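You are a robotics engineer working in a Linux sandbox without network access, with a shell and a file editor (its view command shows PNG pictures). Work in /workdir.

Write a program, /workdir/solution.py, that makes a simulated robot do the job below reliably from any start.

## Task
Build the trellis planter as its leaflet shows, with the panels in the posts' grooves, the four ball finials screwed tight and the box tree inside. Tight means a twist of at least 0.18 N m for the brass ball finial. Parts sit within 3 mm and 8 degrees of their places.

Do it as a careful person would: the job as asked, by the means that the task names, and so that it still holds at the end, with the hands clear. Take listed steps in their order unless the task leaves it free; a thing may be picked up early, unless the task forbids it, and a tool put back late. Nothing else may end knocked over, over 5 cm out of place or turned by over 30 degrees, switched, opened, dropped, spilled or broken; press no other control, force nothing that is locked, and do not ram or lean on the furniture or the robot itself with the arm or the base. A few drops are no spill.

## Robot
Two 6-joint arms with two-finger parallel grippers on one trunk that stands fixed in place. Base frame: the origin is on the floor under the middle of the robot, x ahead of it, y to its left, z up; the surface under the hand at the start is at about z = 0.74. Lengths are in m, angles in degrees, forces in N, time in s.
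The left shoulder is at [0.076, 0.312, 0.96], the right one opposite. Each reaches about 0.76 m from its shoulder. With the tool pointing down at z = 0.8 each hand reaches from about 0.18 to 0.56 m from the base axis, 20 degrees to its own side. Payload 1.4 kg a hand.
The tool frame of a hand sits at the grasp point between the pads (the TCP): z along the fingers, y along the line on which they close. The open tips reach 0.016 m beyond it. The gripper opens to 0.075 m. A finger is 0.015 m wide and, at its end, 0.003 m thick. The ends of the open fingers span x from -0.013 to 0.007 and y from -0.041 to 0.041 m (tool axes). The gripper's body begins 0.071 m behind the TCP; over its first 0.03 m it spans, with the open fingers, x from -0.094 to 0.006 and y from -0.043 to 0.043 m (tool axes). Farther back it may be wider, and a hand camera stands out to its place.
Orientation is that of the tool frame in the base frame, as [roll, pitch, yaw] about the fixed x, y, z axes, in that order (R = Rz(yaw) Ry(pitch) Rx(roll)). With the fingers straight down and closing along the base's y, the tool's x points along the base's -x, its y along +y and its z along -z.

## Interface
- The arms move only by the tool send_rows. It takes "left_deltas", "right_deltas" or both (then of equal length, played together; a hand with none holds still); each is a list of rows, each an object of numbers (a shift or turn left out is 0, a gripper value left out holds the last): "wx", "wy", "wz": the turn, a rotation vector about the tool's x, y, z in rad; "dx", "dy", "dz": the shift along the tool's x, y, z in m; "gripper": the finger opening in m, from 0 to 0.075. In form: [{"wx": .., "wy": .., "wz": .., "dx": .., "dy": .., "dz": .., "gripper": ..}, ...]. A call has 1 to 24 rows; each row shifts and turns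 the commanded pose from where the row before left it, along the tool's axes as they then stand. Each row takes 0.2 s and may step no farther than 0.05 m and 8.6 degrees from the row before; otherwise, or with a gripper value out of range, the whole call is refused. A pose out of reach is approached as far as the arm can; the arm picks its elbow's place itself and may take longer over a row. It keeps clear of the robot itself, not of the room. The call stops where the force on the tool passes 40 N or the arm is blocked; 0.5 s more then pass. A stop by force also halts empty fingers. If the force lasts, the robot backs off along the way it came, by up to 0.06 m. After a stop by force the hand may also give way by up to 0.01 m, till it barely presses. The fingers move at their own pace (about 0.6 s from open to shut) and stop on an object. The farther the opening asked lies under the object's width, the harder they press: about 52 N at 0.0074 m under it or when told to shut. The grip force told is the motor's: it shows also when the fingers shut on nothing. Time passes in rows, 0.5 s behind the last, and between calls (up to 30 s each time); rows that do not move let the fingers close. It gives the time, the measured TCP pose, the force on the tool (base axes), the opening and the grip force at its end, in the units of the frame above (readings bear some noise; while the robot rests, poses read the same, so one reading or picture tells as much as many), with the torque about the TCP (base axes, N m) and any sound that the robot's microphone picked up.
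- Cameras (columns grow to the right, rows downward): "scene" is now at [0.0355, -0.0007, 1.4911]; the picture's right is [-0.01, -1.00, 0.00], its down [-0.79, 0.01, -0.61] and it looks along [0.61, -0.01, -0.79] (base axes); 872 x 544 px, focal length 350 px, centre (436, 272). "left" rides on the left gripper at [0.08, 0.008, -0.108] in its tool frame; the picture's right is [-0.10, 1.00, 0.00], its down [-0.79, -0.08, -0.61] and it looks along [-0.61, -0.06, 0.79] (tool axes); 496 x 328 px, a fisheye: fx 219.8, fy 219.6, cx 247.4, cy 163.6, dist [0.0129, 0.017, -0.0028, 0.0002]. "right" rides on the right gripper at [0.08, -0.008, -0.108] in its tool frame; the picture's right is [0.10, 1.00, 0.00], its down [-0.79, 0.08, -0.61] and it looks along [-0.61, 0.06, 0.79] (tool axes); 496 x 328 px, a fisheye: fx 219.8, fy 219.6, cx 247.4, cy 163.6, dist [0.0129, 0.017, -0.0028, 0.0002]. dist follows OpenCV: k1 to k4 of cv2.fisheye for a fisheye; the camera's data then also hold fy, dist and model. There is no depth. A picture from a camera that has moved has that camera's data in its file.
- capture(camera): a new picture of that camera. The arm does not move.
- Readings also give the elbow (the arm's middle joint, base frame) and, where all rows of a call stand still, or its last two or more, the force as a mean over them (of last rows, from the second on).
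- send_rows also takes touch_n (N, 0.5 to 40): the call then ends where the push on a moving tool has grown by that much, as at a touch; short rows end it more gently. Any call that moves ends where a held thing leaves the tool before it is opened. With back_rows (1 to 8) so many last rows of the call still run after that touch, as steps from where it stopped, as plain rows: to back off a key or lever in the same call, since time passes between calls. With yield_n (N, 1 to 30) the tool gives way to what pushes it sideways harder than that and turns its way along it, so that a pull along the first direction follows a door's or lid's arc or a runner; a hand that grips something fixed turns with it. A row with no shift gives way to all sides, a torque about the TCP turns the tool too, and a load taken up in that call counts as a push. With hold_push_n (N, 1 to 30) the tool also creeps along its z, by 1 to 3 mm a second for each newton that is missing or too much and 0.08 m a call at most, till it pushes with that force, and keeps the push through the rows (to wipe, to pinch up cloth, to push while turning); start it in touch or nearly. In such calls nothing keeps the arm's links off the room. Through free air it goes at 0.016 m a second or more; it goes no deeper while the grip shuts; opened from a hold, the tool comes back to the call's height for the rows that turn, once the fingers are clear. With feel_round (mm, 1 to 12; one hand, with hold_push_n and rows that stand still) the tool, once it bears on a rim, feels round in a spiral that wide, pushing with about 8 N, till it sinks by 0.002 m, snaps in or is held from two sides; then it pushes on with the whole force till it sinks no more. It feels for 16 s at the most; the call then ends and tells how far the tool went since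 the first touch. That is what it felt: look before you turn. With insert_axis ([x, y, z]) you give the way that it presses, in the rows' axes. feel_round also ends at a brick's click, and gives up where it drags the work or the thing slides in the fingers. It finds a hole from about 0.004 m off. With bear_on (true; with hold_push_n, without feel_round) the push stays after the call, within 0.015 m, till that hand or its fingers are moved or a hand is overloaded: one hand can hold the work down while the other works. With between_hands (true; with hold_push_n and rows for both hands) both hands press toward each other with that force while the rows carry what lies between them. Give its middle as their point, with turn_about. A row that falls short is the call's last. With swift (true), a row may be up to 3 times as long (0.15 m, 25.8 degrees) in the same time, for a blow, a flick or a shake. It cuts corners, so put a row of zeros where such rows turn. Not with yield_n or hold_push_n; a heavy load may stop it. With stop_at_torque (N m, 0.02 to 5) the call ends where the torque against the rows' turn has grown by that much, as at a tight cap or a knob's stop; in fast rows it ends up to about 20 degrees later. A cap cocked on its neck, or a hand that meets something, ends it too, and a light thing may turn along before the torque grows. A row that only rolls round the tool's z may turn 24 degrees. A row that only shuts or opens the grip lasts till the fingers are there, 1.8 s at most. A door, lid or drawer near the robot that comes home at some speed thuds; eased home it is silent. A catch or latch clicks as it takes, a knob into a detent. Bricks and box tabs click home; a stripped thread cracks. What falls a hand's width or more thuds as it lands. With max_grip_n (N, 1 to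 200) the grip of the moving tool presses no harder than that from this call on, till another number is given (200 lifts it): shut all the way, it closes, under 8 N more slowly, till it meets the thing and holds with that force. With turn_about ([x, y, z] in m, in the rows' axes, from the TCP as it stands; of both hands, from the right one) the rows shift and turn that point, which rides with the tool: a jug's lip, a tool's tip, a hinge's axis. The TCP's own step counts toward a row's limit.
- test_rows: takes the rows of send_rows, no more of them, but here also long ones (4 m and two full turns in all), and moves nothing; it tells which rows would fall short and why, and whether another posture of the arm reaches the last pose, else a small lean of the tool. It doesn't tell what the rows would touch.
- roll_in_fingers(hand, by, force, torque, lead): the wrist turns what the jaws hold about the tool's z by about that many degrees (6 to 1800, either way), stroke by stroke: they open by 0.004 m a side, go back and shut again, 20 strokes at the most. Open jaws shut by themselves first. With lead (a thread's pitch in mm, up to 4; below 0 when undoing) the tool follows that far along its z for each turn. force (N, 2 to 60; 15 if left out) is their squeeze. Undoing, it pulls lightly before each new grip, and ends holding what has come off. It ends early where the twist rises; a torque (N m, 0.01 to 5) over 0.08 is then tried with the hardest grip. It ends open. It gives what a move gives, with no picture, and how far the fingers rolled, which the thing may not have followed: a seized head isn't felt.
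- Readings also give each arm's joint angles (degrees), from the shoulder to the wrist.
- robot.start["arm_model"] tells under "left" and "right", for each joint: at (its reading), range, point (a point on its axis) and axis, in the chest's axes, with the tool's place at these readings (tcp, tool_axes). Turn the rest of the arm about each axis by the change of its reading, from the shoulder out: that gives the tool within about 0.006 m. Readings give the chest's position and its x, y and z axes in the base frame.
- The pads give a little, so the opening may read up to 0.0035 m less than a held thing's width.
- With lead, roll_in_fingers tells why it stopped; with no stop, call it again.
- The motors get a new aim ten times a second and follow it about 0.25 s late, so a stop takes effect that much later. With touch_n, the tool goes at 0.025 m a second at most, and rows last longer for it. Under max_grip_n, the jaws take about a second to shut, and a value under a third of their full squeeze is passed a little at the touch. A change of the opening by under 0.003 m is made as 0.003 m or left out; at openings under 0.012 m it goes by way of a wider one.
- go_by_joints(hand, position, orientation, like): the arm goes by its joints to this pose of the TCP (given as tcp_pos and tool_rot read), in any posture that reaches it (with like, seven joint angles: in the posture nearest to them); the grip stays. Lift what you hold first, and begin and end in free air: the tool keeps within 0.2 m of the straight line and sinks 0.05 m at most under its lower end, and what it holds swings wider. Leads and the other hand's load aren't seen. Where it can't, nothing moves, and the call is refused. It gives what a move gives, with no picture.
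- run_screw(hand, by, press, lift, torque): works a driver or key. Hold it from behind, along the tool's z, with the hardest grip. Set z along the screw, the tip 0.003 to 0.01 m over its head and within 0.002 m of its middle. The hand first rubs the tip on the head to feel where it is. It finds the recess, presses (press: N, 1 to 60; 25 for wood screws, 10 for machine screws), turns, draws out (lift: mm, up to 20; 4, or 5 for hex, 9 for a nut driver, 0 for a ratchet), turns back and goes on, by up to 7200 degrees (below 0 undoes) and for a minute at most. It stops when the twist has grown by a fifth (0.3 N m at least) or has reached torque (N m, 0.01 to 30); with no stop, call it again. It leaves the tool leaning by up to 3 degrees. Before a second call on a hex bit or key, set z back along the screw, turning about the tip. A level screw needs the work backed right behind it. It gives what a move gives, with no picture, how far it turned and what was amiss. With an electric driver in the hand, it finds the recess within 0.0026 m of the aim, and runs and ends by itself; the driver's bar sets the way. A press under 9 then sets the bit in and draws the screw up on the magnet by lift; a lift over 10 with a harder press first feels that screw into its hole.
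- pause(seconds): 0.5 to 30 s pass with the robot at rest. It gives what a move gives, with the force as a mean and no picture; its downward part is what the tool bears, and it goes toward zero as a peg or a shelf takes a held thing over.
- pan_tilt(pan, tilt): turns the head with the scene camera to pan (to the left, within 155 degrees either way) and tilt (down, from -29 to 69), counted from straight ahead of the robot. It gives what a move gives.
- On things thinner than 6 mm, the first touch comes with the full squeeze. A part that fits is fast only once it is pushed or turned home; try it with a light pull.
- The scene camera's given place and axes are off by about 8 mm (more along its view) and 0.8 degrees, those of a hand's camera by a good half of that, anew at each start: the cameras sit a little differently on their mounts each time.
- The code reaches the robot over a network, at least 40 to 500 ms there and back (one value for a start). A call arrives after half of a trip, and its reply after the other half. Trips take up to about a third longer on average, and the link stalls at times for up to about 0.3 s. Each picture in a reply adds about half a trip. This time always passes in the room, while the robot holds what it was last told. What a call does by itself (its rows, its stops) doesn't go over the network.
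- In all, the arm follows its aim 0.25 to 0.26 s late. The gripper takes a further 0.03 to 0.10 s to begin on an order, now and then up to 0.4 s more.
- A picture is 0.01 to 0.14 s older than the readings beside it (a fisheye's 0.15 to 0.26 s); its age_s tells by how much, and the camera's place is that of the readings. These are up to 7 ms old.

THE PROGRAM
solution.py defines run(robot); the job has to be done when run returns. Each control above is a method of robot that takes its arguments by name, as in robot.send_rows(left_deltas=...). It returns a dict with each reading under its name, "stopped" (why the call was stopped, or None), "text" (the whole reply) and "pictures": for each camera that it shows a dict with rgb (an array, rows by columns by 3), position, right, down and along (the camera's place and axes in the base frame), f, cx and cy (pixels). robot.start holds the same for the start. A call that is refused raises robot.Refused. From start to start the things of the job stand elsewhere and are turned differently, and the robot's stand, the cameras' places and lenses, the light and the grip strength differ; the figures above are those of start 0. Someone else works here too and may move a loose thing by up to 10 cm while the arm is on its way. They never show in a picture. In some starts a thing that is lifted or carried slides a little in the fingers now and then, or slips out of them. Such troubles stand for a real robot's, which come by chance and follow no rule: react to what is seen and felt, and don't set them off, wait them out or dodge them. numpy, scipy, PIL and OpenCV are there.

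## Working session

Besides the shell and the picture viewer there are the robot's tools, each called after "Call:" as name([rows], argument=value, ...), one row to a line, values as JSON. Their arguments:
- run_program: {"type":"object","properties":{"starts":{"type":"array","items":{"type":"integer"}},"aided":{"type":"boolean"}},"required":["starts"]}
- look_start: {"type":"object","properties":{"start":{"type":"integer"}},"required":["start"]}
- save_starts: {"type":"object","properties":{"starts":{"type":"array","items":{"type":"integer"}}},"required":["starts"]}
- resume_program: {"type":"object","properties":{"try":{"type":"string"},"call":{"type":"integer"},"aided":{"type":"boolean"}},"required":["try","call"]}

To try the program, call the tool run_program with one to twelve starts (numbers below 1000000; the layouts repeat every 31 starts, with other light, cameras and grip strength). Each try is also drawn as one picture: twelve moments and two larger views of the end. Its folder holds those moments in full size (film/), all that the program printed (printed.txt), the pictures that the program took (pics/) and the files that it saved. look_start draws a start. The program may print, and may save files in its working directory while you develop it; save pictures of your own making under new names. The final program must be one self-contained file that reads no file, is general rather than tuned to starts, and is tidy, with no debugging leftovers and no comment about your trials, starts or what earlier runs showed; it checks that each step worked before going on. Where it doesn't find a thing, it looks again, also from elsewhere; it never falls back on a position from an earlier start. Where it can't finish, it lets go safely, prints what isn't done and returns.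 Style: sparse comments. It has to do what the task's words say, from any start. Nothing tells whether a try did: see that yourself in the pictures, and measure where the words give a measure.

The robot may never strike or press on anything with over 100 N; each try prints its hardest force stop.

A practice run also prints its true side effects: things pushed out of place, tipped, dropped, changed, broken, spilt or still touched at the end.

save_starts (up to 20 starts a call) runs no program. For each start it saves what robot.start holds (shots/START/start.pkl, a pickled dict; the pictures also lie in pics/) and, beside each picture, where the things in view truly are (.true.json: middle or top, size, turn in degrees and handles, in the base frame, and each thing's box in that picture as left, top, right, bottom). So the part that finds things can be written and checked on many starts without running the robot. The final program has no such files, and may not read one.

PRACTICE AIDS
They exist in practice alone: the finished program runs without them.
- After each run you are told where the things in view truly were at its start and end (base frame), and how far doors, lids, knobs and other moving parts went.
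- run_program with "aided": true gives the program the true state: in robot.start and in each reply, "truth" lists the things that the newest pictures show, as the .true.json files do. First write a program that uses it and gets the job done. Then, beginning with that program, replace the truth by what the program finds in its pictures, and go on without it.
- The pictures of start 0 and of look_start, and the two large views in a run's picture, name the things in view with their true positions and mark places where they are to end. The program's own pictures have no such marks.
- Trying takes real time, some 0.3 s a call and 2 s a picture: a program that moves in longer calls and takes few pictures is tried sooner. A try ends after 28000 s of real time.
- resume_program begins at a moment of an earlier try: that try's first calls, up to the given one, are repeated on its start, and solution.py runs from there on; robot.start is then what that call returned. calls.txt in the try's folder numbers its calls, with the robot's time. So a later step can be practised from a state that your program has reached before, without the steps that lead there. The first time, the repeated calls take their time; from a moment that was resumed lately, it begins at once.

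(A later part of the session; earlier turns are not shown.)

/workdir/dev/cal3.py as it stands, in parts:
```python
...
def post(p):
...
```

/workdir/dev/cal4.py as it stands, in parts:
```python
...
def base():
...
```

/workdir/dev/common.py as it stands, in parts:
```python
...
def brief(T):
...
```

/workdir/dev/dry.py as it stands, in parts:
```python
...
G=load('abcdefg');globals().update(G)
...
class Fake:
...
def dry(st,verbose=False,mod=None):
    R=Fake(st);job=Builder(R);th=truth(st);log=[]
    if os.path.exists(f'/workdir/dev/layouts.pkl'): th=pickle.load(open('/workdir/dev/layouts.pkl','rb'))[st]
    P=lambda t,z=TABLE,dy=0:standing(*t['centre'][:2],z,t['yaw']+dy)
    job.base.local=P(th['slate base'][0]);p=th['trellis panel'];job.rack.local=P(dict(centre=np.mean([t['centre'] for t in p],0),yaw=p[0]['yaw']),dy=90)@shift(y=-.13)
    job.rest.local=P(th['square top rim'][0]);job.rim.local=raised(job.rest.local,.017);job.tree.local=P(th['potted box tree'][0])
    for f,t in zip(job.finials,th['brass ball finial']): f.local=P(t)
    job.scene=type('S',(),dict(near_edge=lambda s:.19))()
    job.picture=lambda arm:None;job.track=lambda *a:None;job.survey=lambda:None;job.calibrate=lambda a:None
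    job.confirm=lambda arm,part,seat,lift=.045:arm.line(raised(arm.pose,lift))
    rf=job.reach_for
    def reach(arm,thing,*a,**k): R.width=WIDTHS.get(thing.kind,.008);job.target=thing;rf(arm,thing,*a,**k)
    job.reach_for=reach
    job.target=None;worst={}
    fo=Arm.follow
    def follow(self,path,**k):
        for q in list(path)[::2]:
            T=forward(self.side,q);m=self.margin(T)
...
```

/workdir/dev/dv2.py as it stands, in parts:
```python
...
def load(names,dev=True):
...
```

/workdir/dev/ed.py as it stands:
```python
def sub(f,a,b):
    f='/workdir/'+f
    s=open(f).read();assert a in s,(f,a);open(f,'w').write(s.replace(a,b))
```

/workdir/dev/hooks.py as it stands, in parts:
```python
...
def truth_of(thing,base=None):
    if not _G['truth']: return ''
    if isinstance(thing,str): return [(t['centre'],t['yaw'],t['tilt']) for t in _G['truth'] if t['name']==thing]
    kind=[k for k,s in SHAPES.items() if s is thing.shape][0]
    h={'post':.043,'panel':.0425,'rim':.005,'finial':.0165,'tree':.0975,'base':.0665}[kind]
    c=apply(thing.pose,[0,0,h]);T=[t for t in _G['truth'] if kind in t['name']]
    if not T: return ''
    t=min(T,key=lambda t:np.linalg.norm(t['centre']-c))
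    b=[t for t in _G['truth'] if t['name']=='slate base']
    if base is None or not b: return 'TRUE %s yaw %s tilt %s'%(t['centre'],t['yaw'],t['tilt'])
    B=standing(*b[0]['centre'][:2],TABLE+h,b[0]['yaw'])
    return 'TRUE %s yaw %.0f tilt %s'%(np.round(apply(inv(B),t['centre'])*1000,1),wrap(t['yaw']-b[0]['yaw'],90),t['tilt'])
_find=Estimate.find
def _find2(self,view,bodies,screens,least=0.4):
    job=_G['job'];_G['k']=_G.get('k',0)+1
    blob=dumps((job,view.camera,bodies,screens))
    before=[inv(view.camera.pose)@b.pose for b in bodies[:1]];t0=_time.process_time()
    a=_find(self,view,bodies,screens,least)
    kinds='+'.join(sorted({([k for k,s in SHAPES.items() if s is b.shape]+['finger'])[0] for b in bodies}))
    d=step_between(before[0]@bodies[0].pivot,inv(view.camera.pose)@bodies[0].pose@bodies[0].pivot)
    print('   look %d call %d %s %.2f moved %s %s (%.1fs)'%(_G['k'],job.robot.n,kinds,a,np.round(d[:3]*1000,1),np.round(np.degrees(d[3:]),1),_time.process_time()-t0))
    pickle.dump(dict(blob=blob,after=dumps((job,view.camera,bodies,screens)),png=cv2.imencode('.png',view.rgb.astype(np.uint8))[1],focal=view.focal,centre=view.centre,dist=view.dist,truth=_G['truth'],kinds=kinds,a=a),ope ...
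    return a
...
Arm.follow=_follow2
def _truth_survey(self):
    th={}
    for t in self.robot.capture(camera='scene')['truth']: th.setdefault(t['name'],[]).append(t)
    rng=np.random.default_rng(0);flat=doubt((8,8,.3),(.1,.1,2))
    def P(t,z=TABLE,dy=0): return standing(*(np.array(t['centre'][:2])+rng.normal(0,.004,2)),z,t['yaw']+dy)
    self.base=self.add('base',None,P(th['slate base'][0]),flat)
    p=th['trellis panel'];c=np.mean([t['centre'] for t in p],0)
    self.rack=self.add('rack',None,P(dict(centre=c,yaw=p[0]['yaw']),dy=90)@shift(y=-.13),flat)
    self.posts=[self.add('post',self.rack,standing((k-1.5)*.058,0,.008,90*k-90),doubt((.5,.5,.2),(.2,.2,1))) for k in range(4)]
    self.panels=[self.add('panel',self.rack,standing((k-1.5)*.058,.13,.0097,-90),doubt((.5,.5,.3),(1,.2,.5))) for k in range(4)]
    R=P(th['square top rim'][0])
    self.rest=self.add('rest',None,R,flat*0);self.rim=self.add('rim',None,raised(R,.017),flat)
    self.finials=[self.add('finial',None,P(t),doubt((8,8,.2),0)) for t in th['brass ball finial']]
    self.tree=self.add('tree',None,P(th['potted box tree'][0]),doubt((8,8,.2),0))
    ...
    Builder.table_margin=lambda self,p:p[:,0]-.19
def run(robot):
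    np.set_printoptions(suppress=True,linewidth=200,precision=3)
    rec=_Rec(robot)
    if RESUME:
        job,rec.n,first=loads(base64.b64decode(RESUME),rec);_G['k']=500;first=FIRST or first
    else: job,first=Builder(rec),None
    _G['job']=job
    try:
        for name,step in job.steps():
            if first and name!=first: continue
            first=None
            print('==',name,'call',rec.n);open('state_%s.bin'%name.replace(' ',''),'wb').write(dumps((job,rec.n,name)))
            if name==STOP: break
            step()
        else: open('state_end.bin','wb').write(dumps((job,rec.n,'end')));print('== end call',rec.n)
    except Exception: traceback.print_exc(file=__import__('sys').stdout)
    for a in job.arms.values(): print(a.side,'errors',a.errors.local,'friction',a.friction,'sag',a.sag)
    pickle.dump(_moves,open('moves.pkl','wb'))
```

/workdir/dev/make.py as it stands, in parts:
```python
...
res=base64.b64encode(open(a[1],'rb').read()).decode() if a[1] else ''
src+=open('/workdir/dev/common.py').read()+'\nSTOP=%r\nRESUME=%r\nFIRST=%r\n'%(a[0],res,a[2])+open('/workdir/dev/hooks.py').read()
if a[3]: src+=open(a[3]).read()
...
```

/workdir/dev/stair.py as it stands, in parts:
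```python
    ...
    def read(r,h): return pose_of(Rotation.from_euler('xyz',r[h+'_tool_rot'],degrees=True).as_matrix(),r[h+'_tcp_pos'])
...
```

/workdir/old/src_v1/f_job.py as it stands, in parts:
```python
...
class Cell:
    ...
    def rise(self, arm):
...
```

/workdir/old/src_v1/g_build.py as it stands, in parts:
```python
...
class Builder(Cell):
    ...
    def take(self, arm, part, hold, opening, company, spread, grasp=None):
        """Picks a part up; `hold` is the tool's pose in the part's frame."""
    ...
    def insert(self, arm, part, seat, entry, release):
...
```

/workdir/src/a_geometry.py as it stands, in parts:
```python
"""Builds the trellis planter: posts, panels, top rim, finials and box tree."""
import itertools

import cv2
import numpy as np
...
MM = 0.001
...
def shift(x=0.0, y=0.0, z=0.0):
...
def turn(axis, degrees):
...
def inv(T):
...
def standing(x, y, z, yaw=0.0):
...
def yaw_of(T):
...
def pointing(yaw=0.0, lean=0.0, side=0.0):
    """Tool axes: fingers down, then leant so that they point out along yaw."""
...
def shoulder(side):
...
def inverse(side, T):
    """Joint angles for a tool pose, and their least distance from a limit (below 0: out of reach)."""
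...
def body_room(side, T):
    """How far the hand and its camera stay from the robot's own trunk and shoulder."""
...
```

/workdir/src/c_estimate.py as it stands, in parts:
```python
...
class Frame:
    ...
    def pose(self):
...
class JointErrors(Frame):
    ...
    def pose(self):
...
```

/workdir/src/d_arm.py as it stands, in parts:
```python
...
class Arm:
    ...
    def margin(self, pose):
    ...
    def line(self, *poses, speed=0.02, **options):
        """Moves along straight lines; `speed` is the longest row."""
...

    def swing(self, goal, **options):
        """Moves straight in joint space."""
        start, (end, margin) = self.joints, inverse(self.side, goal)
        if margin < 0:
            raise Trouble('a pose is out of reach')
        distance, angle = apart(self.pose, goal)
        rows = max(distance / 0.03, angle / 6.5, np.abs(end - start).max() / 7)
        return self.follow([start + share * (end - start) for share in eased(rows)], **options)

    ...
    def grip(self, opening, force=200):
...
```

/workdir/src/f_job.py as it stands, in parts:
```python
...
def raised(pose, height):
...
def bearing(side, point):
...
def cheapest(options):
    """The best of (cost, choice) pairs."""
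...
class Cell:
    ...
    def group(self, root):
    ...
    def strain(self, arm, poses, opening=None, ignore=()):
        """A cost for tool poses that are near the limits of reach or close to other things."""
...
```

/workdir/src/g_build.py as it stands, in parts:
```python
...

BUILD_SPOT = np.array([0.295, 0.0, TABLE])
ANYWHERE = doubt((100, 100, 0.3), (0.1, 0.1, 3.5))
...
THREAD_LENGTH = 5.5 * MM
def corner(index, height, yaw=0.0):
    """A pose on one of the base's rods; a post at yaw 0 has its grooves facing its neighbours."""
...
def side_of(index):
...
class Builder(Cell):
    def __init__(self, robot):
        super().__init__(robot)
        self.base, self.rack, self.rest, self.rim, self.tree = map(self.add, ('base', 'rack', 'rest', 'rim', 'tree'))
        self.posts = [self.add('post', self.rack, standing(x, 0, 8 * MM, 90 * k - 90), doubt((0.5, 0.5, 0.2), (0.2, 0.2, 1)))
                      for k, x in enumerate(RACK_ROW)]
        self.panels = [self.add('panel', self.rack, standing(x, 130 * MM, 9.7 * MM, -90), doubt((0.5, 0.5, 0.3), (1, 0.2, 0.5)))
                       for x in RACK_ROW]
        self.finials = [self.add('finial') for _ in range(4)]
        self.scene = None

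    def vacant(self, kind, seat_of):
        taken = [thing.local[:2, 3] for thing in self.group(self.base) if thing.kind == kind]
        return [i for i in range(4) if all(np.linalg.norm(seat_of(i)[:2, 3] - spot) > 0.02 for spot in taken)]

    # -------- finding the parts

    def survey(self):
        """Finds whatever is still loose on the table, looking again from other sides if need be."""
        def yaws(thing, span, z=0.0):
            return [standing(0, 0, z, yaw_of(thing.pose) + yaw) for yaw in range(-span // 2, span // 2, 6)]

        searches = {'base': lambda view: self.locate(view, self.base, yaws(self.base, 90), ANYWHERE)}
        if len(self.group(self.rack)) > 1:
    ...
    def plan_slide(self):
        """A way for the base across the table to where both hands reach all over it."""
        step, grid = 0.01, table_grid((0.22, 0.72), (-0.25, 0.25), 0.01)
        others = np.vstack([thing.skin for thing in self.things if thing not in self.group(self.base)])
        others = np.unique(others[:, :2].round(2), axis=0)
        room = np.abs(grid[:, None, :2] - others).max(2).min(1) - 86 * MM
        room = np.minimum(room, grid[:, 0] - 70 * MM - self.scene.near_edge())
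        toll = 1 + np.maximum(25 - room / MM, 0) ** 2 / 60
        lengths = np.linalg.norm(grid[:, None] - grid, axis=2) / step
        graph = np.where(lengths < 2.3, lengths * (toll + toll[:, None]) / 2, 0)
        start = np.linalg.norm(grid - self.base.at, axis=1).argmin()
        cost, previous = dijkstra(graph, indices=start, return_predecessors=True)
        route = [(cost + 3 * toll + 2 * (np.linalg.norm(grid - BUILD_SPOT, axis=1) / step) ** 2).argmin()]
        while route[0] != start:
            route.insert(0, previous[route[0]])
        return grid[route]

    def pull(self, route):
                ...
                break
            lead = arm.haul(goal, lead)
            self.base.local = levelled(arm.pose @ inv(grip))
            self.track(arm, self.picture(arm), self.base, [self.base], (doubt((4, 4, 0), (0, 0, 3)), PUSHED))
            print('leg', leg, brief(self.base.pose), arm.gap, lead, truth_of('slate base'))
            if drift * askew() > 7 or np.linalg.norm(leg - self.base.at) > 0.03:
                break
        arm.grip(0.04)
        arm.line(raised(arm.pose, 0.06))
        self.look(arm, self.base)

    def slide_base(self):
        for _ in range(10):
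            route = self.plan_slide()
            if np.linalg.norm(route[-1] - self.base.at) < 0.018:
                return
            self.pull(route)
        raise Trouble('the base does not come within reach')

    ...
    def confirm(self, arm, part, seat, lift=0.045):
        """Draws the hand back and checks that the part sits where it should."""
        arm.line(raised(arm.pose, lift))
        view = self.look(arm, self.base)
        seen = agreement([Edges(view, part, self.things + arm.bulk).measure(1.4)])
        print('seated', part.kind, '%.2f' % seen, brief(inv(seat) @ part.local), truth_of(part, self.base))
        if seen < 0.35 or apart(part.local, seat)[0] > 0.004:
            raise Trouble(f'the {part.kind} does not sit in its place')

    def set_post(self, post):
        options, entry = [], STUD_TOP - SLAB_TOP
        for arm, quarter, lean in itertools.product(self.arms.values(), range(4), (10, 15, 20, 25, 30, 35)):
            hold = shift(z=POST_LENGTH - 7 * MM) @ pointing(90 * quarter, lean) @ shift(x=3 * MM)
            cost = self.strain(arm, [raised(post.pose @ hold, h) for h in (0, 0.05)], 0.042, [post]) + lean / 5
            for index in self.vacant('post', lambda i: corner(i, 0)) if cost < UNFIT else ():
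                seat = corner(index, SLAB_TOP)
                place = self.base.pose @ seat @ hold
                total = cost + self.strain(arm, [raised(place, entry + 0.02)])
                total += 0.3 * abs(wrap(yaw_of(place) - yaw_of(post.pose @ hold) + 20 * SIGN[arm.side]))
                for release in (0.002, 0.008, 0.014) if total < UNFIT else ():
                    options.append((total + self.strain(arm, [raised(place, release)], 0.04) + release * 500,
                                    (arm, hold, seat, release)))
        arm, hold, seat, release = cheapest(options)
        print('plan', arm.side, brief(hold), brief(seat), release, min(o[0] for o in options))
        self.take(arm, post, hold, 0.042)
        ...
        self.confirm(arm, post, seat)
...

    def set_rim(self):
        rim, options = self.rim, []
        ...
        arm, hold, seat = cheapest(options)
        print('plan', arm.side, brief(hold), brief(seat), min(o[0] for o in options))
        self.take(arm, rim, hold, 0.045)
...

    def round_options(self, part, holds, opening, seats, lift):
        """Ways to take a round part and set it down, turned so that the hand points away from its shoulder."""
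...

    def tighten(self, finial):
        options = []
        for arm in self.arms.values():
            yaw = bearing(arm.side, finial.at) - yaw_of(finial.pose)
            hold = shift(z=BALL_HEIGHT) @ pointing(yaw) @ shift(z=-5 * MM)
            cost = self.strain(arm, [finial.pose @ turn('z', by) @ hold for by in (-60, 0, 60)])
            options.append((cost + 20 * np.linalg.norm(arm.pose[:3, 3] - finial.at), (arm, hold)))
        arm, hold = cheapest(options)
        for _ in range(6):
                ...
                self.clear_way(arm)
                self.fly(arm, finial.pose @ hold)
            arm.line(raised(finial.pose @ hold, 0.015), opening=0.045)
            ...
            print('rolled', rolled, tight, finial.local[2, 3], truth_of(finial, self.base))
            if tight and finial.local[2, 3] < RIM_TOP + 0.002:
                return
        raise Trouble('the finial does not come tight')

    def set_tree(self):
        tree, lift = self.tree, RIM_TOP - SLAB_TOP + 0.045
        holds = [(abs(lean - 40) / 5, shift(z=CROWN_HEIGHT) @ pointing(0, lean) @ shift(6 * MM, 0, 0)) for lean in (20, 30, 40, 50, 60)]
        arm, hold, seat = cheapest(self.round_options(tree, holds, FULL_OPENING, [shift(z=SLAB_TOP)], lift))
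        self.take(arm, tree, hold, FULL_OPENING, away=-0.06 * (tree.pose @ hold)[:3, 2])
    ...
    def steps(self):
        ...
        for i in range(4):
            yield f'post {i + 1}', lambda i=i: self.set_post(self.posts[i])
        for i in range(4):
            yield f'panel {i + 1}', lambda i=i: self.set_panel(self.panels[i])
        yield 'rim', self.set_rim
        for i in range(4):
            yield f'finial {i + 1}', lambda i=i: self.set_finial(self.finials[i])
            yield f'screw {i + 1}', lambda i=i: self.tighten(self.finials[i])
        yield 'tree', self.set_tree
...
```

```bash
cd /workdir && python - <<'E'
import sys;sys.path.insert(0,'dev')
from ed import sub
f='/workdir/src/g_build.py';s=open(f).read()
a=s.index('    def set_post(');b=s.index('    def set_rim(')
s=s[:a]+'''    def plan(self, kind, seats, ways):
        """The nearest loose part, and the best of its ways that leaves a fitting seat for each of the rest."""
        taken = [thing.local[:2, 3] for thing in self.group(self.base) if thing.kind == kind]
        seats = [seat for seat in seats if all(np.linalg.norm(seat[:2, 3] - spot) > 0.02 for spot in taken)]
        parts = sorted(self.loose(kind), key=lambda part: part.at[0])
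        table = np.full((len(parts), len(seats)), UNFIT)
        options = [list(ways(part, seats, parts[:k + 1])) for k, part in enumerate(parts)]
        for row, choices in zip(table, options):
            for cost, index, _ in choices:
                row[index] = min(row[index], cost)
        best = linear_sum_assignment(table)[1][0]
        print('plan', table[0, best])
        return parts[0], cheapest((cost, choice) for cost, index, choice in options[0] if index == best)

    def post_ways(self, post, seats, gone):
        for arm, quarter, lean in itertools.product(self.arms.values(), range(4), (10, 15, 20, 25, 30, 35)):
            hold = shift(z=POST_LENGTH - 7 * MM) @ pointing(90 * quarter, lean) @ shift(x=3 * MM)
            cost = self.strain(arm, [raised(post.pose @ hold, h) for h in (0, 0.05)], 0.042, gone) + lean / 5
            for index, seat in enumerate(seats) if cost < UNFIT else ():
                place = self.base.pose @ seat @ hold
                total = cost + self.strain(arm, [raised(place, STUD_TOP - SLAB_TOP + 0.02)])
                for release in (0.002, 0.008, 0.014, 0.022) if total < UNFIT else ():
                    yield (total + self.strain(arm, [raised(place, release)], 0.04) + release * 700,
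                           index, (arm, hold, seat, release))

    def set_post(self):
        post, (arm, hold, seat, release) = self.plan('post', [corner(i, SLAB_TOP) for i in range(4)], self.post_ways)
        print('way', arm.side, brief(hold), brief(seat), release)
        self.take(arm, post, hold, 0.042)
        self.insert(arm, self.base, seat, STUD_TOP - SLAB_TOP, release)
        self.confirm(arm, post, seat)

    def panel_ways(self, panel, seats, gone):
        hinge = shift(z=PANEL_HEIGHT - 10 * MM)
        for arm, half, lean, slant in itertools.product(self.arms.values(), range(2), (0, 10, 20), (0, 3, 6, 8, 10, 12)):
            hold = shift(z=PANEL_HEIGHT - 3 * MM) @ pointing(180 * half, lean) @ shift(x=8 * MM)
            outward = np.sign((panel.at - shoulder(arm.side)) @ panel.pose[:3, 1])
            grasp = hinge @ turn('x', outward * slant) @ inv(hinge) @ hold
            cost = self.strain(arm, [raised(panel.pose @ grasp, h) for h in (0, 0.03)], 0.03, gone) + 4 * slant + lean / 5
            for (index, seat), flip in itertools.product(enumerate(seats), (0, 180)) if cost < UNFIT else ():
                place = self.base.pose @ seat @ turn('z', flip) @ hold
                total = cost + self.strain(arm, [raised(place, POST_LENGTH + 0.02)])
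                if total < UNFIT:
                    yield (total + self.strain(arm, [place], 0.024),
                           index, (arm, hold, grasp if slant else None, seat @ turn('z', flip)))

    def set_panel(self):
        panel, (arm, hold, grasp, seat) = self.plan('panel', [side_of(i) for i in range(4)], self.panel_ways)
        print('way', arm.side, brief(hold if grasp is None else grasp), brief(seat))
        self.take(arm, panel, hold, 0.03, grasp)
        self.insert(arm, self.base, seat, POST_LENGTH)
        self.confirm(arm, panel, seat)

'''+s[b:]
a=s.index('    def round_options(');b=s.index('    def tighten(')
s=s[:a]+'''    def round_ways(self, holds, opening, lift, part, seats, gone):
        """Ways to take a round part and set it down with the hand pointing about away from its shoulder."""
        for arm, (toll, hold), swing in itertools.product(self.arms.values(), holds, (0, -25, 25, -50, 50, -80, 80)):
            hold = turn('z', bearing(arm.side, part.at) + swing - yaw_of(part.pose)) @ hold
            cost = self.strain(arm, [raised(part.pose @ hold, h) for h in (0, 0.03, 0.06)], opening, gone)
            for (index, seat), aside in itertools.product(enumerate(seats), (0, -30, 30)) if cost < UNFIT else ():
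                spot = self.base.pose @ seat
                seat = seat @ turn('z', bearing(arm.side, spot[:3, 3]) + aside - yaw_of(spot @ hold @ turn('y', 180)))
                place = self.base.pose @ seat @ hold
                total = cost + toll + (abs(swing) + abs(aside)) / 10 + self.strain(arm, [raised(place, lift)])
                yield total + self.strain(arm, [place], opening), index, (arm, hold, seat)

    def set_finial(self):
        holds = [(lean / 5, shift(z=BALL_HEIGHT) @ pointing(0, lean) @ shift(3 * MM, 0, -6 * MM)) for lean in (0, 15, 30, 40)]
        seats = [corner(i, STUD_TOP - THREAD_LENGTH) for i in range(4)]
        finial, (arm, hold, seat) = self.plan('finial', seats, partial(self.round_ways, holds, 0.045, 0.03))
        self.take(arm, finial, hold, 0.045)
        self.insert(arm, self.base, seat, THREAD_LENGTH)
        self.confirm(arm, finial, seat, 0.03)

'''+s[b:]
s=s.replace('''    def tighten(self, finial):
        options = []
''','''    def tighten(self):
        finial = next(f for f in self.finials if f.parent is self.base and f not in self.tight)
        options = []
''').replace('''< RIM_TOP + 0.002:
                return
''','''< RIM_TOP + 0.002:
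                self.tight.append(finial)
                return
''').replace("        self.scene = None\n","        self.scene, self.tight = None, []\n")
s=s.replace('''        tree, lift = self.tree, RIM_TOP''','''        lift = RIM_TOP''').replace('''        arm, hold, seat = cheapest(self.round_options(tree, holds, FULL_OPENING, [shift(z=SLAB_TOP)], lift))''','''        tree, (arm, hold, seat) = self.plan('tree', [shift(z=SLAB_TOP)], partial(self.round_ways, holds, FULL_OPENING, lift))''')
a=s.index('    def vacant(');b=s.index('    # -------- finding the parts')
s=s[:a]+'''    def loose(self, kind):
        return [thing for thing in self.things if thing.kind == kind and thing.parent is not self.base]

'''+s[b:]
s=s.replace("lambda i=i: self.set_post(self.posts[i])","self.set_post").replace("lambda i=i: self.set_panel(self.panels[i])","self.set_panel").replace("lambda i=i: self.set_finial(self.finials[i])","self.set_finial").replace("lambda i=i: self.tighten(self.finials[i])","self.tighten")
s=s.replace("print('plan', arm.side, brief(hold), brief(seat), min(o[0] for o in options))","print('plan', min(o[0] for o in options))")
open(f,'w').write(s)
sub('src/a_geometry.py',"import itertools\n","import itertools\nfrom functools import partial\n")
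E
(python dev/dry.py $(seq 0 15) > v/d1.txt & python dev/dry.py $(seq 16 30) > v/d2.txt; wait; cat v/d1.txt v/d2.txt)
```

```text
0 calls 185 base [0.28 0.  ] pulls 3 | 16 3 19 7 8 4 22 1000 |   FAIL panel 4: neither hand can get at it
1 calls 335 base [0.3 0. ] pulls 2 | 5 7 10 3 0 2 5 7 0 2 0 2 5 2 |  
2 calls 333 base [0.3  0.02] pulls 2 | 7 5 10 3 2 0 4 7 1 5 0 1 6 0 |  
3 calls 284 base [ 0.3 -0. ] pulls 2 | 3 5 14 4 0 2 6 7 1 5 0 5 |   FAIL screw 3: a pose is out of reach
4 calls 333 base [0.3 0. ] pulls 2 | 3 10 4 5 5 2 0 4 0 0 1 0 5 3 |  
5 calls 337 base [0.3  0.02] pulls 2 | 3 11 5 7 0 3 2 24 0 2 0 2 5 2 |  
6 calls 337 base [0.3  0.02] pulls 2 | 3 8 8 6 3 2 1 44 1 0 1 12 18 0 |  
7 calls 331 base [ 0.3 -0. ] pulls 2 | 9 6 3 5 6 2 4 3 0 0 0 5 12 1 |  
8 calls 338 base [ 0.3 -0. ] pulls 2 | 10 5 3 5 5 0 2 4 0 0 0 1 8 2 |  
9 calls 336 base [0.3 0. ] pulls 2 | 4 15 4 6 3 9 6 17 1 0 0 5 20 2 |  
10 calls 333 base [0.3  0.02] pulls 2 | 4 14 5 3 6 0 2 7 0 0 5 5 6 0 |  
11 calls 337 base [0.3  0.01] pulls 2 | 3 4 10 4 2 0 2 5 1 0 0 6 6 0 |  
12 calls 338 base [ 0.3 -0. ] pulls 2 | 4 3 16 7 2 9 4 46 1 0 6 0 6 0 |  
13 calls 337 base [ 0.3 -0. ] pulls 2 | 3 16 6 8 1 9 4 20 1 0 0 6 13 1 |  
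14 calls 334 base [ 0.3 -0. ] pulls 2 | 4 3 16 6 1 4 11 40 1 0 0 6 10 2 |  
15 calls 258 base [ 0.3 -0. ] pulls 2 | 4 5 15 3 5 1 8 2 1 0 5 | screw 2 m1 r16  FAIL screw 2: a pose is out of reach
16 calls 343 base [0.3  0.02] pulls 2 | 3 4 4 10 0 1 3 2 1 0 0 6 10 0 |  
17 calls 355 base [0.3  0.05] pulls 2 | 4 3 3 11 0 0 1 1 1 1 1 6 6 0 |  
18 calls 247 base [0.3 0. ] pulls 1 | 4 3 4 13 0 6 7 2 1 0 6 |   FAIL screw 2: a pose is out of reach
19 calls 327 base [0.3 0. ] pulls 2 | 7 10 3 5 0 2 4 7 0 0 0 8 2 0 |  
20 calls 311 base [ 0.3 -0. ] pulls 2 | 3 5 15 4 1 2 5 8 1 10 0 0 5 | screw 1 m0 r12 screw 4 m1 r16  FAIL screw 4: a pose is out of reach
21 calls 333 base [ 0.3 -0. ] pulls 2 | 6 11 3 5 7 0 2 5 0 0 0 2 6 0 |  
22 calls 330 base [0.3 0. ] pulls 2 | 11 4 3 5 0 2 3 4 0 1 12 6 6 0 |  
23 calls 336 base [ 0.3 -0. ] pulls 2 | 3 3 15 5 9 1 3 6 1 0 5 4 5 0 | prepare m2 r99 
24 calls 335 base [0.3  0.02] pulls 2 | 5 8 3 8 0 2 3 7 1 0 7 1 9 0 |  
25 calls 327 base [ 0.3 -0. ] pulls 1 | 11 3 4 5 0 2 3 4 0 6 0 0 1 0 |  
26 calls 169 base [0.28 0.01] pulls 2 | 16 17 3 5 0 2 6 1000 |   FAIL panel 4: neither hand can get at it
27 calls 335 base [0.3  0.05] pulls 2 | 11 3 6 8 0 1 2 20 1 0 6 6 6 2 |  
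28 calls 334 base [ 0.3 -0. ] pulls 2 | 5 12 3 5 7 6 2 16 0 0 0 2 6 4 |  
29 calls 340 base [0.3  0.02] pulls 2 | 3 12 6 9 1 3 2 27 0 0 2 6 6 3 |  
30 calls 338 base [ 0.3 -0. ] pulls 2 | 3 3 5 16 1 10 4 36 0 0 1 10 6 2 |  
```

```bash
cd /workdir && python dev/dry.py 18 2>&1 | tail -22 | cut -c1-200; python - <<'E'
import sys;sys.path.insert(0,'/workdir/dev')
from dv2 import *
globals().update(load('a'))
for p in ([.24,.056],[.24,-.056],[.35,.056]):
  for by in (-60,0,60):
    T=shift(*p,.89)@pointing(np.degrees(np.arctan2(p[1]+.3,p[0]-.06))+by)
    print(p,by,inverse('right',T),body_room('right',T))
E
```

```text
stroke [-0.0 0.0 78.0 | 0.0 0.0 -0.0]
down [0.0 0.0 1.0 | 0.0 0.0 -0.0]
== rim
plan 1.4174957194895101
hover [-0.0 -0.0 29.0 | -0.0 0.0 -0.0] 
stroke [0.0 -0.0 13.0 | -0.0 -0.0 -0.0]
down [-0.0 -0.0 1.0 | -0.0 -0.0 -0.0]
== finial 1
plan 0.0
hover [-0.0 -0.0 13.5 | 0.0 0.0 0.0] 
stroke [-0.0 0.0 -2.5 | 0.0 0.0 0.0]
down [-0.0 0.0 -2.5 | 0.0 0.0 0.0]
== screw 1
rolled 1260 True 0.124 
rolled 1260 True 0.122 
== finial 2
plan 6.400065937837541
hover [-0.0 0.0 13.5 | -0.0 0.0 0.0] 
stroke [-0.0 -0.0 -2.6 | -0.0 -0.0 0.0]
down [-0.0 -0.0 -2.6 | -0.0 -0.0 0.0]
== screw 2
18 calls 247 base [0.3 0. ] pulls 0 |  |   FAIL screw 2: a pose is out of reach
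[0.24, 0.056] -60 (array([58.01, 35.75, 78.04, 66.21, 90.  , 54.83]), np.float64(21.79387495815736)) 0.05502503686602883
[0.24, 0.056] 0 (array([63.18, 40.78, 69.73, 69.5 , 90.  ,  0.  ]), np.float64(18.503456074553455)) 0.04830747923137842
[0.24, 0.056] 60 (array([ 68.35,  35.75,  78.04,  66.21,  90.  , -54.83]), np.float64(21.793874958157375)) 0.02787226029478561
[0.24, -0.056] -60 (array([ 46.9 ,  15.31, 107.98,  56.71,  90.  ,  53.32]), np.float64(31.29236272977755)) 0.055034746601476336
[0.24, -0.056] 0 (array([ 53.58,  19.37, 102.58,  58.05,  90.  ,   0.  ]), np.float64(29.95292227549654)) 0.05535315562458533
[0.24, -0.056] 60 (array([ 60.27,  15.31, 107.98,  56.71,  90.  , -53.32]), np.float64(28.730184050961753)) 0.028730184050961755
[0.35, 0.056] -60 (array([46.31, 52.94, 48.27, 78.79, 90.  , 55.47]), np.float64(9.212401703173754)) 0.10947798913061368
[0.35, 0.056] 0 (array([50.83, 63.66, 27.93, 88.41, 90.  ,  0.  ]), np.float64(-0.41022640739134886)) 0.13267489433472968
[0.35, 0.056] 60 (array([ 55.36,  52.94,  48.27,  78.79,  90.  , -55.47]), np.float64(9.212401703173754)) 0.10644215928785176
```

```bash
cd /workdir && python dev/dry.py 18 2>&1 >/dev/null | tail -12 | cut -c1-200
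```

```text
Traceback (most recent call last):
  File "/workdir/dev/dry.py", line 57, in dry
    try: step()
         ~~~~^^
  File "/workdir/src/g_build.py", line 259, in tighten
    arm.line(raised(arm.pose, 0.03))
    ~~~~~~~~^^^^^^^^^^^^^^^^^^^^^^^^
  File "/workdir/src/d_arm.py", line 126, in line
    raise Trouble('a pose is out of reach')
sol.Trouble: a pose is out of reach
```

```bash
cd /workdir && python - <<'E'
import sys;sys.path.insert(0,'dev')
from ed import sub
f='src/g_build.py'
sub(f,'''        hinge = shift(z=PANEL_HEIGHT - 10 * MM)
        for arm, half, lean, slant in itertools.product(self.arms.values(), range(2), (0, 10, 20), (0, 3, 6, 8, 10, 12)):
            hold = shift(z=PANEL_HEIGHT - 3 * MM) @ pointing(180 * half, lean) @ shift(x=8 * MM)
''','''        for arm, half, lean, slant in itertools.product(self.arms.values(), range(2), (0, 10, 20), range(0, 21, 4)):
            depth = (19 if slant <= 4 else 12) * MM
            hold = shift(z=PANEL_HEIGHT - depth) @ pointing(180 * half, lean) @ shift(3 * MM, 0, -16 * MM)
            hinge = shift(z=PANEL_HEIGHT - depth / 2)
''')
sub(f,"gone) + 4 * slant + lean / 5","gone) + 1.5 * slant + lean / 5")
sub(f,'''        finial = next(f for f in self.finials if f.parent is self.base and f not in self.tight)
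''','''        finial = min((finial for finial in self.finials if finial not in self.tight), key=lambda finial: finial.at[1])
''')
sub(f,'''            cost = self.strain(arm, [finial.pose @ turn('z', by) @ hold for by in (-60, 0, 60)])
            options.append((cost + 20 * np.linalg.norm(arm.pose[:3, 3] - finial.at), (arm, hold)))
''','''            cost = self.strain(arm, [finial.pose @ turn('z', by) @ hold for by in (-60, 0, 60)])
            options.append((cost + 100 * np.linalg.norm(shoulder(arm.side) - finial.at), (arm, hold)))
''')
sub(f,"            arm.line(raised(arm.pose, 0.03))\n","            arm.rise(0.03)\n")
sub(f,"        arm.line(raised(arm.pose, 0.06))\n","        arm.rise(0.06)\n")
sub(f,"        arm.line(raised(arm.pose, lift))\n","        arm.rise(lift)\n")
sub(f,'''            yield f'finial {i + 1}', self.set_finial
''','''            yield f'finial {i + 1}', self.set_finial
        for i in range(4):
''')
sub('src/d_arm.py','''    def swing(self, goal, **options):''','''    def rise(self, height):
        """Goes straight up, as far as the reach allows."""
        goals = [shift(z=z) @ self.pose for z in np.linspace(height, 0, 8)]
        self.line(next(goal for goal in goals if self.margin(goal) >= min(self.margin(self.pose), 2) - 1e-6))

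    def swing(self, goal, **options):''')
sub('dev/dry.py',"arm.line(raised(arm.pose,lift))","arm.rise(lift)")
E
(python dev/dry.py $(seq 0 15) > v/d1.txt & python dev/dry.py $(seq 16 30) > v/d2.txt; wait; cat v/d1.txt v/d2.txt)
```

```text
0 calls 184 base [0.28 0.  ] pulls 3 | 16 3 19 7 2 2 22 1000 |   FAIL panel 4: neither hand can get at it
1 calls 340 base [0.3 0. ] pulls 2 | 5 7 10 3 2 2 4 7 0 2 0 2 5 2 |  
2 calls 341 base [0.3  0.02] pulls 2 | 7 5 10 3 3 7 2 2 1 5 0 1 6 0 |  
3 calls 344 base [ 0.3 -0. ] pulls 2 | 3 5 14 4 2 10 2 6 1 5 0 5 6 2 | screw 3 m5 r-1 
4 calls 341 base [0.3 0. ] pulls 2 | 3 10 4 5 4 4 2 2 0 0 1 0 5 3 | screw 3 m10 r-1 
5 calls 345 base [0.3  0.02] pulls 2 | 3 11 5 7 3 2 2 13 0 2 0 2 5 2 | screw 3 m6 r-1 
6 calls 345 base [0.3  0.02] pulls 2 | 3 8 8 6 2 2 2 21 1 0 1 12 18 0 | screw 3 m9 r-1 
7 calls 339 base [ 0.3 -0. ] pulls 2 | 9 6 3 5 5 3 2 5 0 0 0 5 12 1 | screw 3 m11 r-1 
8 calls 346 base [ 0.3 -0. ] pulls 2 | 10 5 3 5 4 2 2 5 0 0 0 1 8 2 | screw 3 m10 r-1 
9 calls 342 base [0.3 0. ] pulls 2 | 4 15 4 6 2 3 6 15 1 0 0 5 20 2 | screw 3 m7 r-1 
10 calls 337 base [0.3  0.02] pulls 2 | 4 14 5 3 2 2 6 6 0 0 5 5 6 0 | screw 3 m10 r-1 
11 calls 343 base [0.3  0.01] pulls 2 | 3 4 10 4 2 2 2 7 1 0 0 6 6 0 | screw 3 m5 r-1 
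12 calls 344 base [ 0.3 -0. ] pulls 2 | 4 3 16 7 2 4 4 23 1 0 6 0 6 0 | screw 3 m6 r-1 
13 calls 342 base [ 0.3 -0. ] pulls 2 | 3 16 6 8 2 4 4 17 1 0 0 6 13 1 | screw 3 m6 r-1 
14 calls 340 base [ 0.3 -0. ] pulls 2 | 4 3 16 6 2 4 5 22 1 0 0 6 10 2 |  
15 calls 348 base [ 0.3 -0. ] pulls 2 | 4 5 15 3 2 2 5 10 1 0 5 0 5 0 | screw 3 m5 r-1 
16 calls 344 base [0.3  0.02] pulls 2 | 3 4 4 10 2 2 2 5 1 0 0 6 10 0 | screw 3 m5 r-1 
17 calls 358 base [0.3  0.05] pulls 2 | 4 3 3 11 2 2 2 3 1 1 1 6 6 0 |  
18 calls 338 base [0.3 0. ] pulls 1 | 4 3 4 13 2 2 9 7 1 0 6 0 22 0 |  
19 calls 336 base [0.3 0. ] pulls 2 | 7 10 3 5 2 2 4 7 0 0 0 8 2 0 | screw 3 m10 r-1 
20 calls 345 base [ 0.3 -0. ] pulls 2 | 3 5 15 4 2 2 5 10 1 10 0 0 5 0 |  
21 calls 341 base [ 0.3 -0. ] pulls 2 | 6 11 3 5 2 2 4 7 0 0 0 2 6 0 |  
22 calls 336 base [0.3 0. ] pulls 2 | 11 4 3 5 2 2 3 5 0 1 12 6 6 0 | screw 3 m9 r-1 
23 calls 342 base [ 0.3 -0. ] pulls 2 | 3 3 15 5 3 2 6 7 1 0 5 4 5 0 | prepare m2 r99 
24 calls 341 base [0.3  0.02] pulls 2 | 5 8 3 8 2 2 2 6 1 0 7 1 9 0 | screw 3 m9 r-1 
25 calls 336 base [ 0.3 -0. ] pulls 1 | 11 3 4 5 2 2 3 5 0 6 0 0 1 0 | screw 3 m9 r-1 
26 calls 169 base [0.28 0.01] pulls 2 | 16 17 3 5 2 2 8 1000 |   FAIL panel 4: neither hand can get at it
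27 calls 343 base [0.3  0.05] pulls 2 | 11 3 6 8 2 2 2 10 1 0 6 6 6 2 |  
28 calls 343 base [ 0.3 -0. ] pulls 2 | 5 12 3 5 2 2 5 14 0 0 0 2 6 4 |  
29 calls 342 base [0.3  0.02] pulls 2 | 3 12 6 9 3 3 2 13 0 0 2 6 6 3 | screw 3 m6 r-1 
30 calls 342 base [ 0.3 -0. ] pulls 2 | 3 3 5 16 2 8 4 18 0 0 1 10 6 2 | screw 3 m6 r-1 
```

```bash
cd /workdir && sed -i 's/self.fly(arm, finial.pose @ hold)$/self.fly(arm, finial.pose @ hold, 0.045)/' src/g_build.py && cat > dev/spot.py <<'E'
from dry import *
R=Fake(19);job=Builder(R);G['print']=lambda *a:None
job.rack.local=standing(.52,.28,TABLE,0)
def worst(ways,part,seats):
    c=np.full(4,999.)
    for cost,i,_ in ways(part,seats,job.posts+job.panels): c[i]=min(c[i],cost)
    return c
for x in (.28,.29,.30,.31,.32,.33):
    for y in (-.04,-.02,0,.02,.04,.06):
        out='%.2f %5.2f'%(x,y)
        for yaw in (-10,0,10):
            job.base.local=standing(x,y,TABLE,yaw)
            a=worst(job.panel_ways,job.panels[0],[side_of(i) for i in range(4)])
            b=worst(job.post_ways,job.posts[0],[corner(i,SLAB_TOP) for i in range(4)])
            out+='   | %3.0f %3.0f %3.0f %3.0f / %3.0f %3.0f %3.0f %3.0f'%(*a,*b)
        print(out)
E
python dev/spot.py
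```

```text
0.28 -0.04   |  27   4   3  27 /  19   6   4  15   |  20   3   2 999 /  23   6   4  16   |  12   2   2  24 /  35   5   3  16
0.28 -0.02   |  24   3   2  27 /  17   6   3  15   |  22   2   2 999 /  19   5   3  16   |   8   2   2  24 /  24   5   3  16
0.28  0.00   |  10   2   2  27 /  16   5   3  15   |  10   2   2 999 /  17   5   3  16   |   6   2   2  24 /  16   5   3  16
0.28  0.02   |   6   2   2  27 /  16   5   3  15   |   6   2   2 999 /  16   4   3  16   |   6   2   2  24 /  13   4   3  16
0.28  0.04   |   4   2   2  27 /  16   4   3  15   |   4   2   2 999 /  16   4   3  16   |   4   2   2  24 /  11   4   3  16
0.28  0.06   |   3   2   1  27 /  16   4   3  15   |   3   2   2 999 /  16   4   3  16   |   3   2   2  24 /  10   4   3  16
0.29 -0.04   |  25   4   2  15 /  19   6   4   8   |  15   4   3  20 /  24   6   4  15   | 999   2   2  11 / 999   5   3  16
0.29 -0.02   |  20   3   2  15 /  17   6   4   8   |  10   2   2  20 /  20   5   3  15   |   8   2   2  11 /  24   5   3  16
0.29  0.00   |  12   2   2  15 /  16   5   3   8   |   8   2   2  20 /  18   5   3  15   |   4   2   2  11 /  20   5   3  16
0.29  0.02   |   7   2   2  15 /  16   5   3   8   |   7   2   2  20 /  16   5   3  15   |   3   2   2  11 /  14   4   3  16
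0.29  0.04   |   5   2   2  15 /  16   5   3   8   |   5   2   2  20 /  16   4   3  15   |   2   2   2  11 /  13   4   3  16
0.29  0.06   |   3   2   1  15 /  16   4   3   8   |   3   2   1  20 /  16   4   3  15   |   2   2   2  11 /  12   4   3  16
0.30 -0.04   |  12   4   2   6 /  20   7   4   4   |  13   4   2   6 /  25   6   4   8   | 999   3   2   3 / 999   6   4  11
0.30 -0.02   |   8   4   2   6 /  17   6   4   4   |   6   3   2   6 /  20   6   4   8   |   9   2   2   3 /  25   5   3  11
0.30  0.00   |   6   3   2   6 /  16   6   3   4   |   3   2   2   6 /  18   5   3   8   |   5   2   2   3 /  21   5   3  11
0.30  0.02   |   6   2   2   6 /  16   5   3   4   |   2   2   2   6 /  17   5   3   8   |   3   2   2   3 /  16   5   3  11
0.30  0.04   |   5   2   2   6 /  16   5   3   4   |   2   2   2   6 /  16   5   3   8   |   2   2   2   3 /  15   4   3  11
0.30  0.06   |   4   2   2   6 /  16   5   3   4   |   2   2   1   6 /  16   4   3   8   |   2   2   2   3 /  15   4   3  11
0.31 -0.04   |  10   4   2   2 /  21   7   4   3   | 999   4   2   2 /  27   6   4   3   |  13   4   2   2 / 999   6   4   4
0.31 -0.02   |   4   4   2   2 /  18   6   4   3   |   7   4   2   2 /  21   6   4   3   |   9   2   2   2 /  26   5   3   4
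0.31  0.00   |   2   4   2   2 /  16   6   4   3   |   4   2   2   2 /  18   5   3   3   |   6   2   2   2 /  21   5   3   4
0.31  0.02   |   2   2   2   2 /  16   6   3   3   |   2   2   2   2 /  17   5   3   3   |   3   2   2   2 /  18   5   3   4
0.31  0.04   |   2   2   2   2 /  16   5   3   3   |   2   2   2   2 /  16   5   3   3   |   2   2   2   2 /  17   4   3   4
0.31  0.06   |   2   2   2   2 /  16   5   3   3   |   2   2   1   2 /  16   4   3   3   |   2   2   2   2 /  16   4   3   4
0.32 -0.04   |  13   4   2   2 /  21   7   4   3   |  11   4   2   2 /  30   7   4   3   |  10   4   2   2 / 999   6   4   3
0.32 -0.02   |   5   4   2   2 /  18   7   4   3   |   9   4   2   2 /  22   6   4   3   |   5   3   2   2 /  31   6   4   3
0.32  0.00   |   3   4   2   2 /  17   6   4   3   |   4   3   2   2 /  18   6   4   3   |   4   2   2   2 /  20   5   3   3
0.32  0.02   |   2   3   2   2 /  16   6   3   3   |   3   2   2   2 /  17   5   3   3   |   4   2   2   2 /  17   5   3   3
0.32  0.04   |   2   2   2   2 /  16   5   3   3   |   2   2   2   2 /  16   5   3   3   |   2   2   2   2 /  15   5   3   3
0.32  0.06   |   2   2   2   2 /  16   5   3   3   |   2   2   2   2 /  16   5   3   3   |   2   2   2   2 /  14   4   3   3
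0.33 -0.04   |   8   4   2   2 /  22   8   5   3   |   5   4   2   2 /  30   7   4   3   |  12   4   2   2 / 999   7   4   3
0.33 -0.02   |   7   4   2   2 /  18   7   4   3   |   4   4   2   2 /  21   6   4   3   |   6   4   2   2 /  29   6   4   3
0.33  0.00   |   3   4   2   2 /  16   7   4   3   |   4   4   2   2 /  17   6   4   3   |   4   3   2   2 /  17   6   4   3
0.33  0.02   |   2   4   2   2 /  16   6   4   3   |   3   3   2   2 /  15   6   3   3   |   4   2   2   2 /  13   5   3   3
0.33  0.04   |   2   3   2   2 /  15   6   3   3   |   2   2   2   2 /  14   5   3   3   |   3   2   2   2 /  11   5   3   3
0.33  0.06   |   2   2   2   2 /  15   5   3   3   |   2   2   2   2 /  14   5   3   3   |   2   2   2   2 /  10   5   3   3
```

```bash
cd /workdir && python - <<'E'
import sys;sys.path.insert(0,'dev')
from ed import sub
f='src/g_build.py'
sub(f,"BUILD_SPOT = np.array([0.295, 0.0, TABLE])","BUILD_SPOT, BUILD_SPREAD = np.array([0.32, 0.025]), np.array([0.005, 0.012])")
sub(f,"        route = [(cost + 3 * toll + 2 * (np.linalg.norm(grid - BUILD_SPOT, axis=1) / step) ** 2).argmin()]","        route = [(cost + toll + (((grid[:, :2] - BUILD_SPOT) / BUILD_SPREAD) ** 2).sum(1)).argmin()]")
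sub(f,"< 0.018:","< 0.015:")
E
(python dev/dry.py $(seq 0 15) > v/d1.txt & python dev/dry.py $(seq 16 30) > v/d2.txt; wait; cat v/d1.txt v/d2.txt)
python - <<'E'
s=open('/workdir/dev/hooks.py').read()
a=s.index('def _truth_survey');b=s.index('def run(robot)')
s=s[:a]+s[b:]
s=s.replace("def _find2(self,view,bodies,screens,least=0.4):","def _find2(self,view,bodies,screens,least):")
s=s.replace("kind=[k for k,s in SHAPES.items() if s is thing.shape][0]","kind=thing.kind")
s=s.replace("            step()\n","""            for attempt in range(3):
                try: step();break
                except Trouble as e:
                    print('TROUBLE',name,e,'call',rec.n);traceback.print_exc(file=__import__('sys').stdout,limit=-3)
                    rec.capture(camera='scene')
                    if any(a.held for a in job.arms.values()) or attempt==2: raise
                    for a in job.arms.values():
                        if a.gap<.012: a.grip(.04)
                    job.survey()
""")
s=s.replace("    pickle.dump(_moves","    print('\\n'*1500)\n    pickle.dump(_moves")
open('/workdir/dev/hooks.py','w').write(s)
E
python dev/make.py 'post 1'
```

```text
0 calls 344 base [0.32 0.04] pulls 2 | 3 3 4 7 2 2 13 32 0 0 5 5 6 0 |  
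1 calls 330 base [0.32 0.02] pulls 1 | 3 3 3 5 2 2 2 4 0 0 2 5 6 2 |  
2 calls 331 base [0.32 0.03] pulls 1 | 3 3 3 5 2 2 2 2 1 4 0 5 6 0 |  
3 calls 332 base [0.32 0.02] pulls 1 | 3 4 6 4 2 2 8 2 1 0 5 6 0 2 |  
4 calls 343 base [0.32 0.02] pulls 2 | 3 3 3 5 2 3 2 2 0 0 5 5 5 3 |  
5 calls 340 base [0.32 0.03] pulls 2 | 3 3 5 7 3 2 2 12 0 0 6 6 6 2 |  
6 calls 333 base [0.32 0.03] pulls 1 | 3 3 3 6 2 2 2 19 1 0 5 12 18 0 |  
7 calls 337 base [0.32 0.03] pulls 2 | 3 3 3 5 2 2 2 5 0 0 5 5 11 1 |  
8 calls 339 base [0.32 0.02] pulls 1 | 3 3 3 5 2 2 2 3 0 0 6 4 8 2 |  
9 calls 342 base [0.32 0.03] pulls 2 | 3 4 3 6 3 2 2 9 1 0 1 5 20 2 |  
10 calls 336 base [0.32 0.03] pulls 2 | 3 4 5 3 2 2 2 3 0 0 5 5 7 0 |  
11 calls 274 base [0.32 0.02] pulls 1 | 3 4 5 4 2 2 2 7 1 6 0 0 6 |   FAIL screw 2: a pose is out of reach
12 calls 340 base [0.32 0.02] pulls 2 | 3 5 7 6 2 2 5 18 1 0 6 0 6 0 |  
13 calls 343 base [0.32 0.02] pulls 2 | 3 5 6 8 2 2 2 12 2 0 0 6 13 1 |  
14 calls 340 base [0.32 0.02] pulls 2 | 4 3 6 6 2 2 4 17 1 0 0 6 10 2 |  
15 calls 335 base [0.32 0.02] pulls 1 | 4 3 4 6 1 2 2 7 1 0 0 5 5 0 |  
16 calls 342 base [0.32 0.03] pulls 2 | 3 3 4 4 2 2 2 4 1 2 0 6 9 0 | screw 2 m1 r10 
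17 calls 350 base [0.32 0.06] pulls 2 | 4 3 3 6 2 2 2 3 3 5 0 11 6 0 |  
18 calls 336 base [0.32 0.03] pulls 1 | 3 4 4 6 1 2 7 2 2 0 6 0 22 0 |  
19 calls 328 base [0.32 0.02] pulls 1 | 3 3 3 5 2 2 2 2 0 0 2 9 5 0 |  
20 calls 333 base [0.32 0.02] pulls 1 | 3 6 4 4 2 2 2 7 1 10 5 0 0 0 |  
21 calls 338 base [0.32 0.02] pulls 2 | 3 3 5 3 2 2 2 2 0 0 2 6 6 0 |  
22 calls 335 base [0.32 0.02] pulls 2 | 3 3 4 5 2 2 2 4 0 0 12 7 6 0 |  
23 calls 342 base [0.32 0.02] pulls 2 | 3 3 5 5 2 2 3 2 1 0 6 5 5 0 | prepare m2 r99 
24 calls 338 base [0.32 0.03] pulls 2 | 3 3 3 5 2 2 2 2 1 4 6 0 9 0 |  
25 calls 334 base [0.32 0.02] pulls 1 | 3 3 4 5 2 2 2 4 0 0 4 5 6 0 |  
26 calls 324 base [0.33 0.07] pulls 1 | 3 3 5 3 2 2 2 2 2 0 5 5 13 0 |  
27 calls 342 base [0.32 0.05] pulls 2 | 3 3 6 8 2 2 2 10 1 0 5 5 12 2 |  
28 calls 339 base [0.32 0.02] pulls 2 | 3 3 3 6 3 2 2 9 0 6 0 6 2 4 |  
29 calls 340 base [0.32 0.02] pulls 2 | 3 4 6 9 4 2 2 13 0 0 3 5 6 3 |  
30 calls 340 base [0.32 0.02] pulls 2 | 4 3 5 6 2 2 4 18 0 0 2 10 6 2 |  
```

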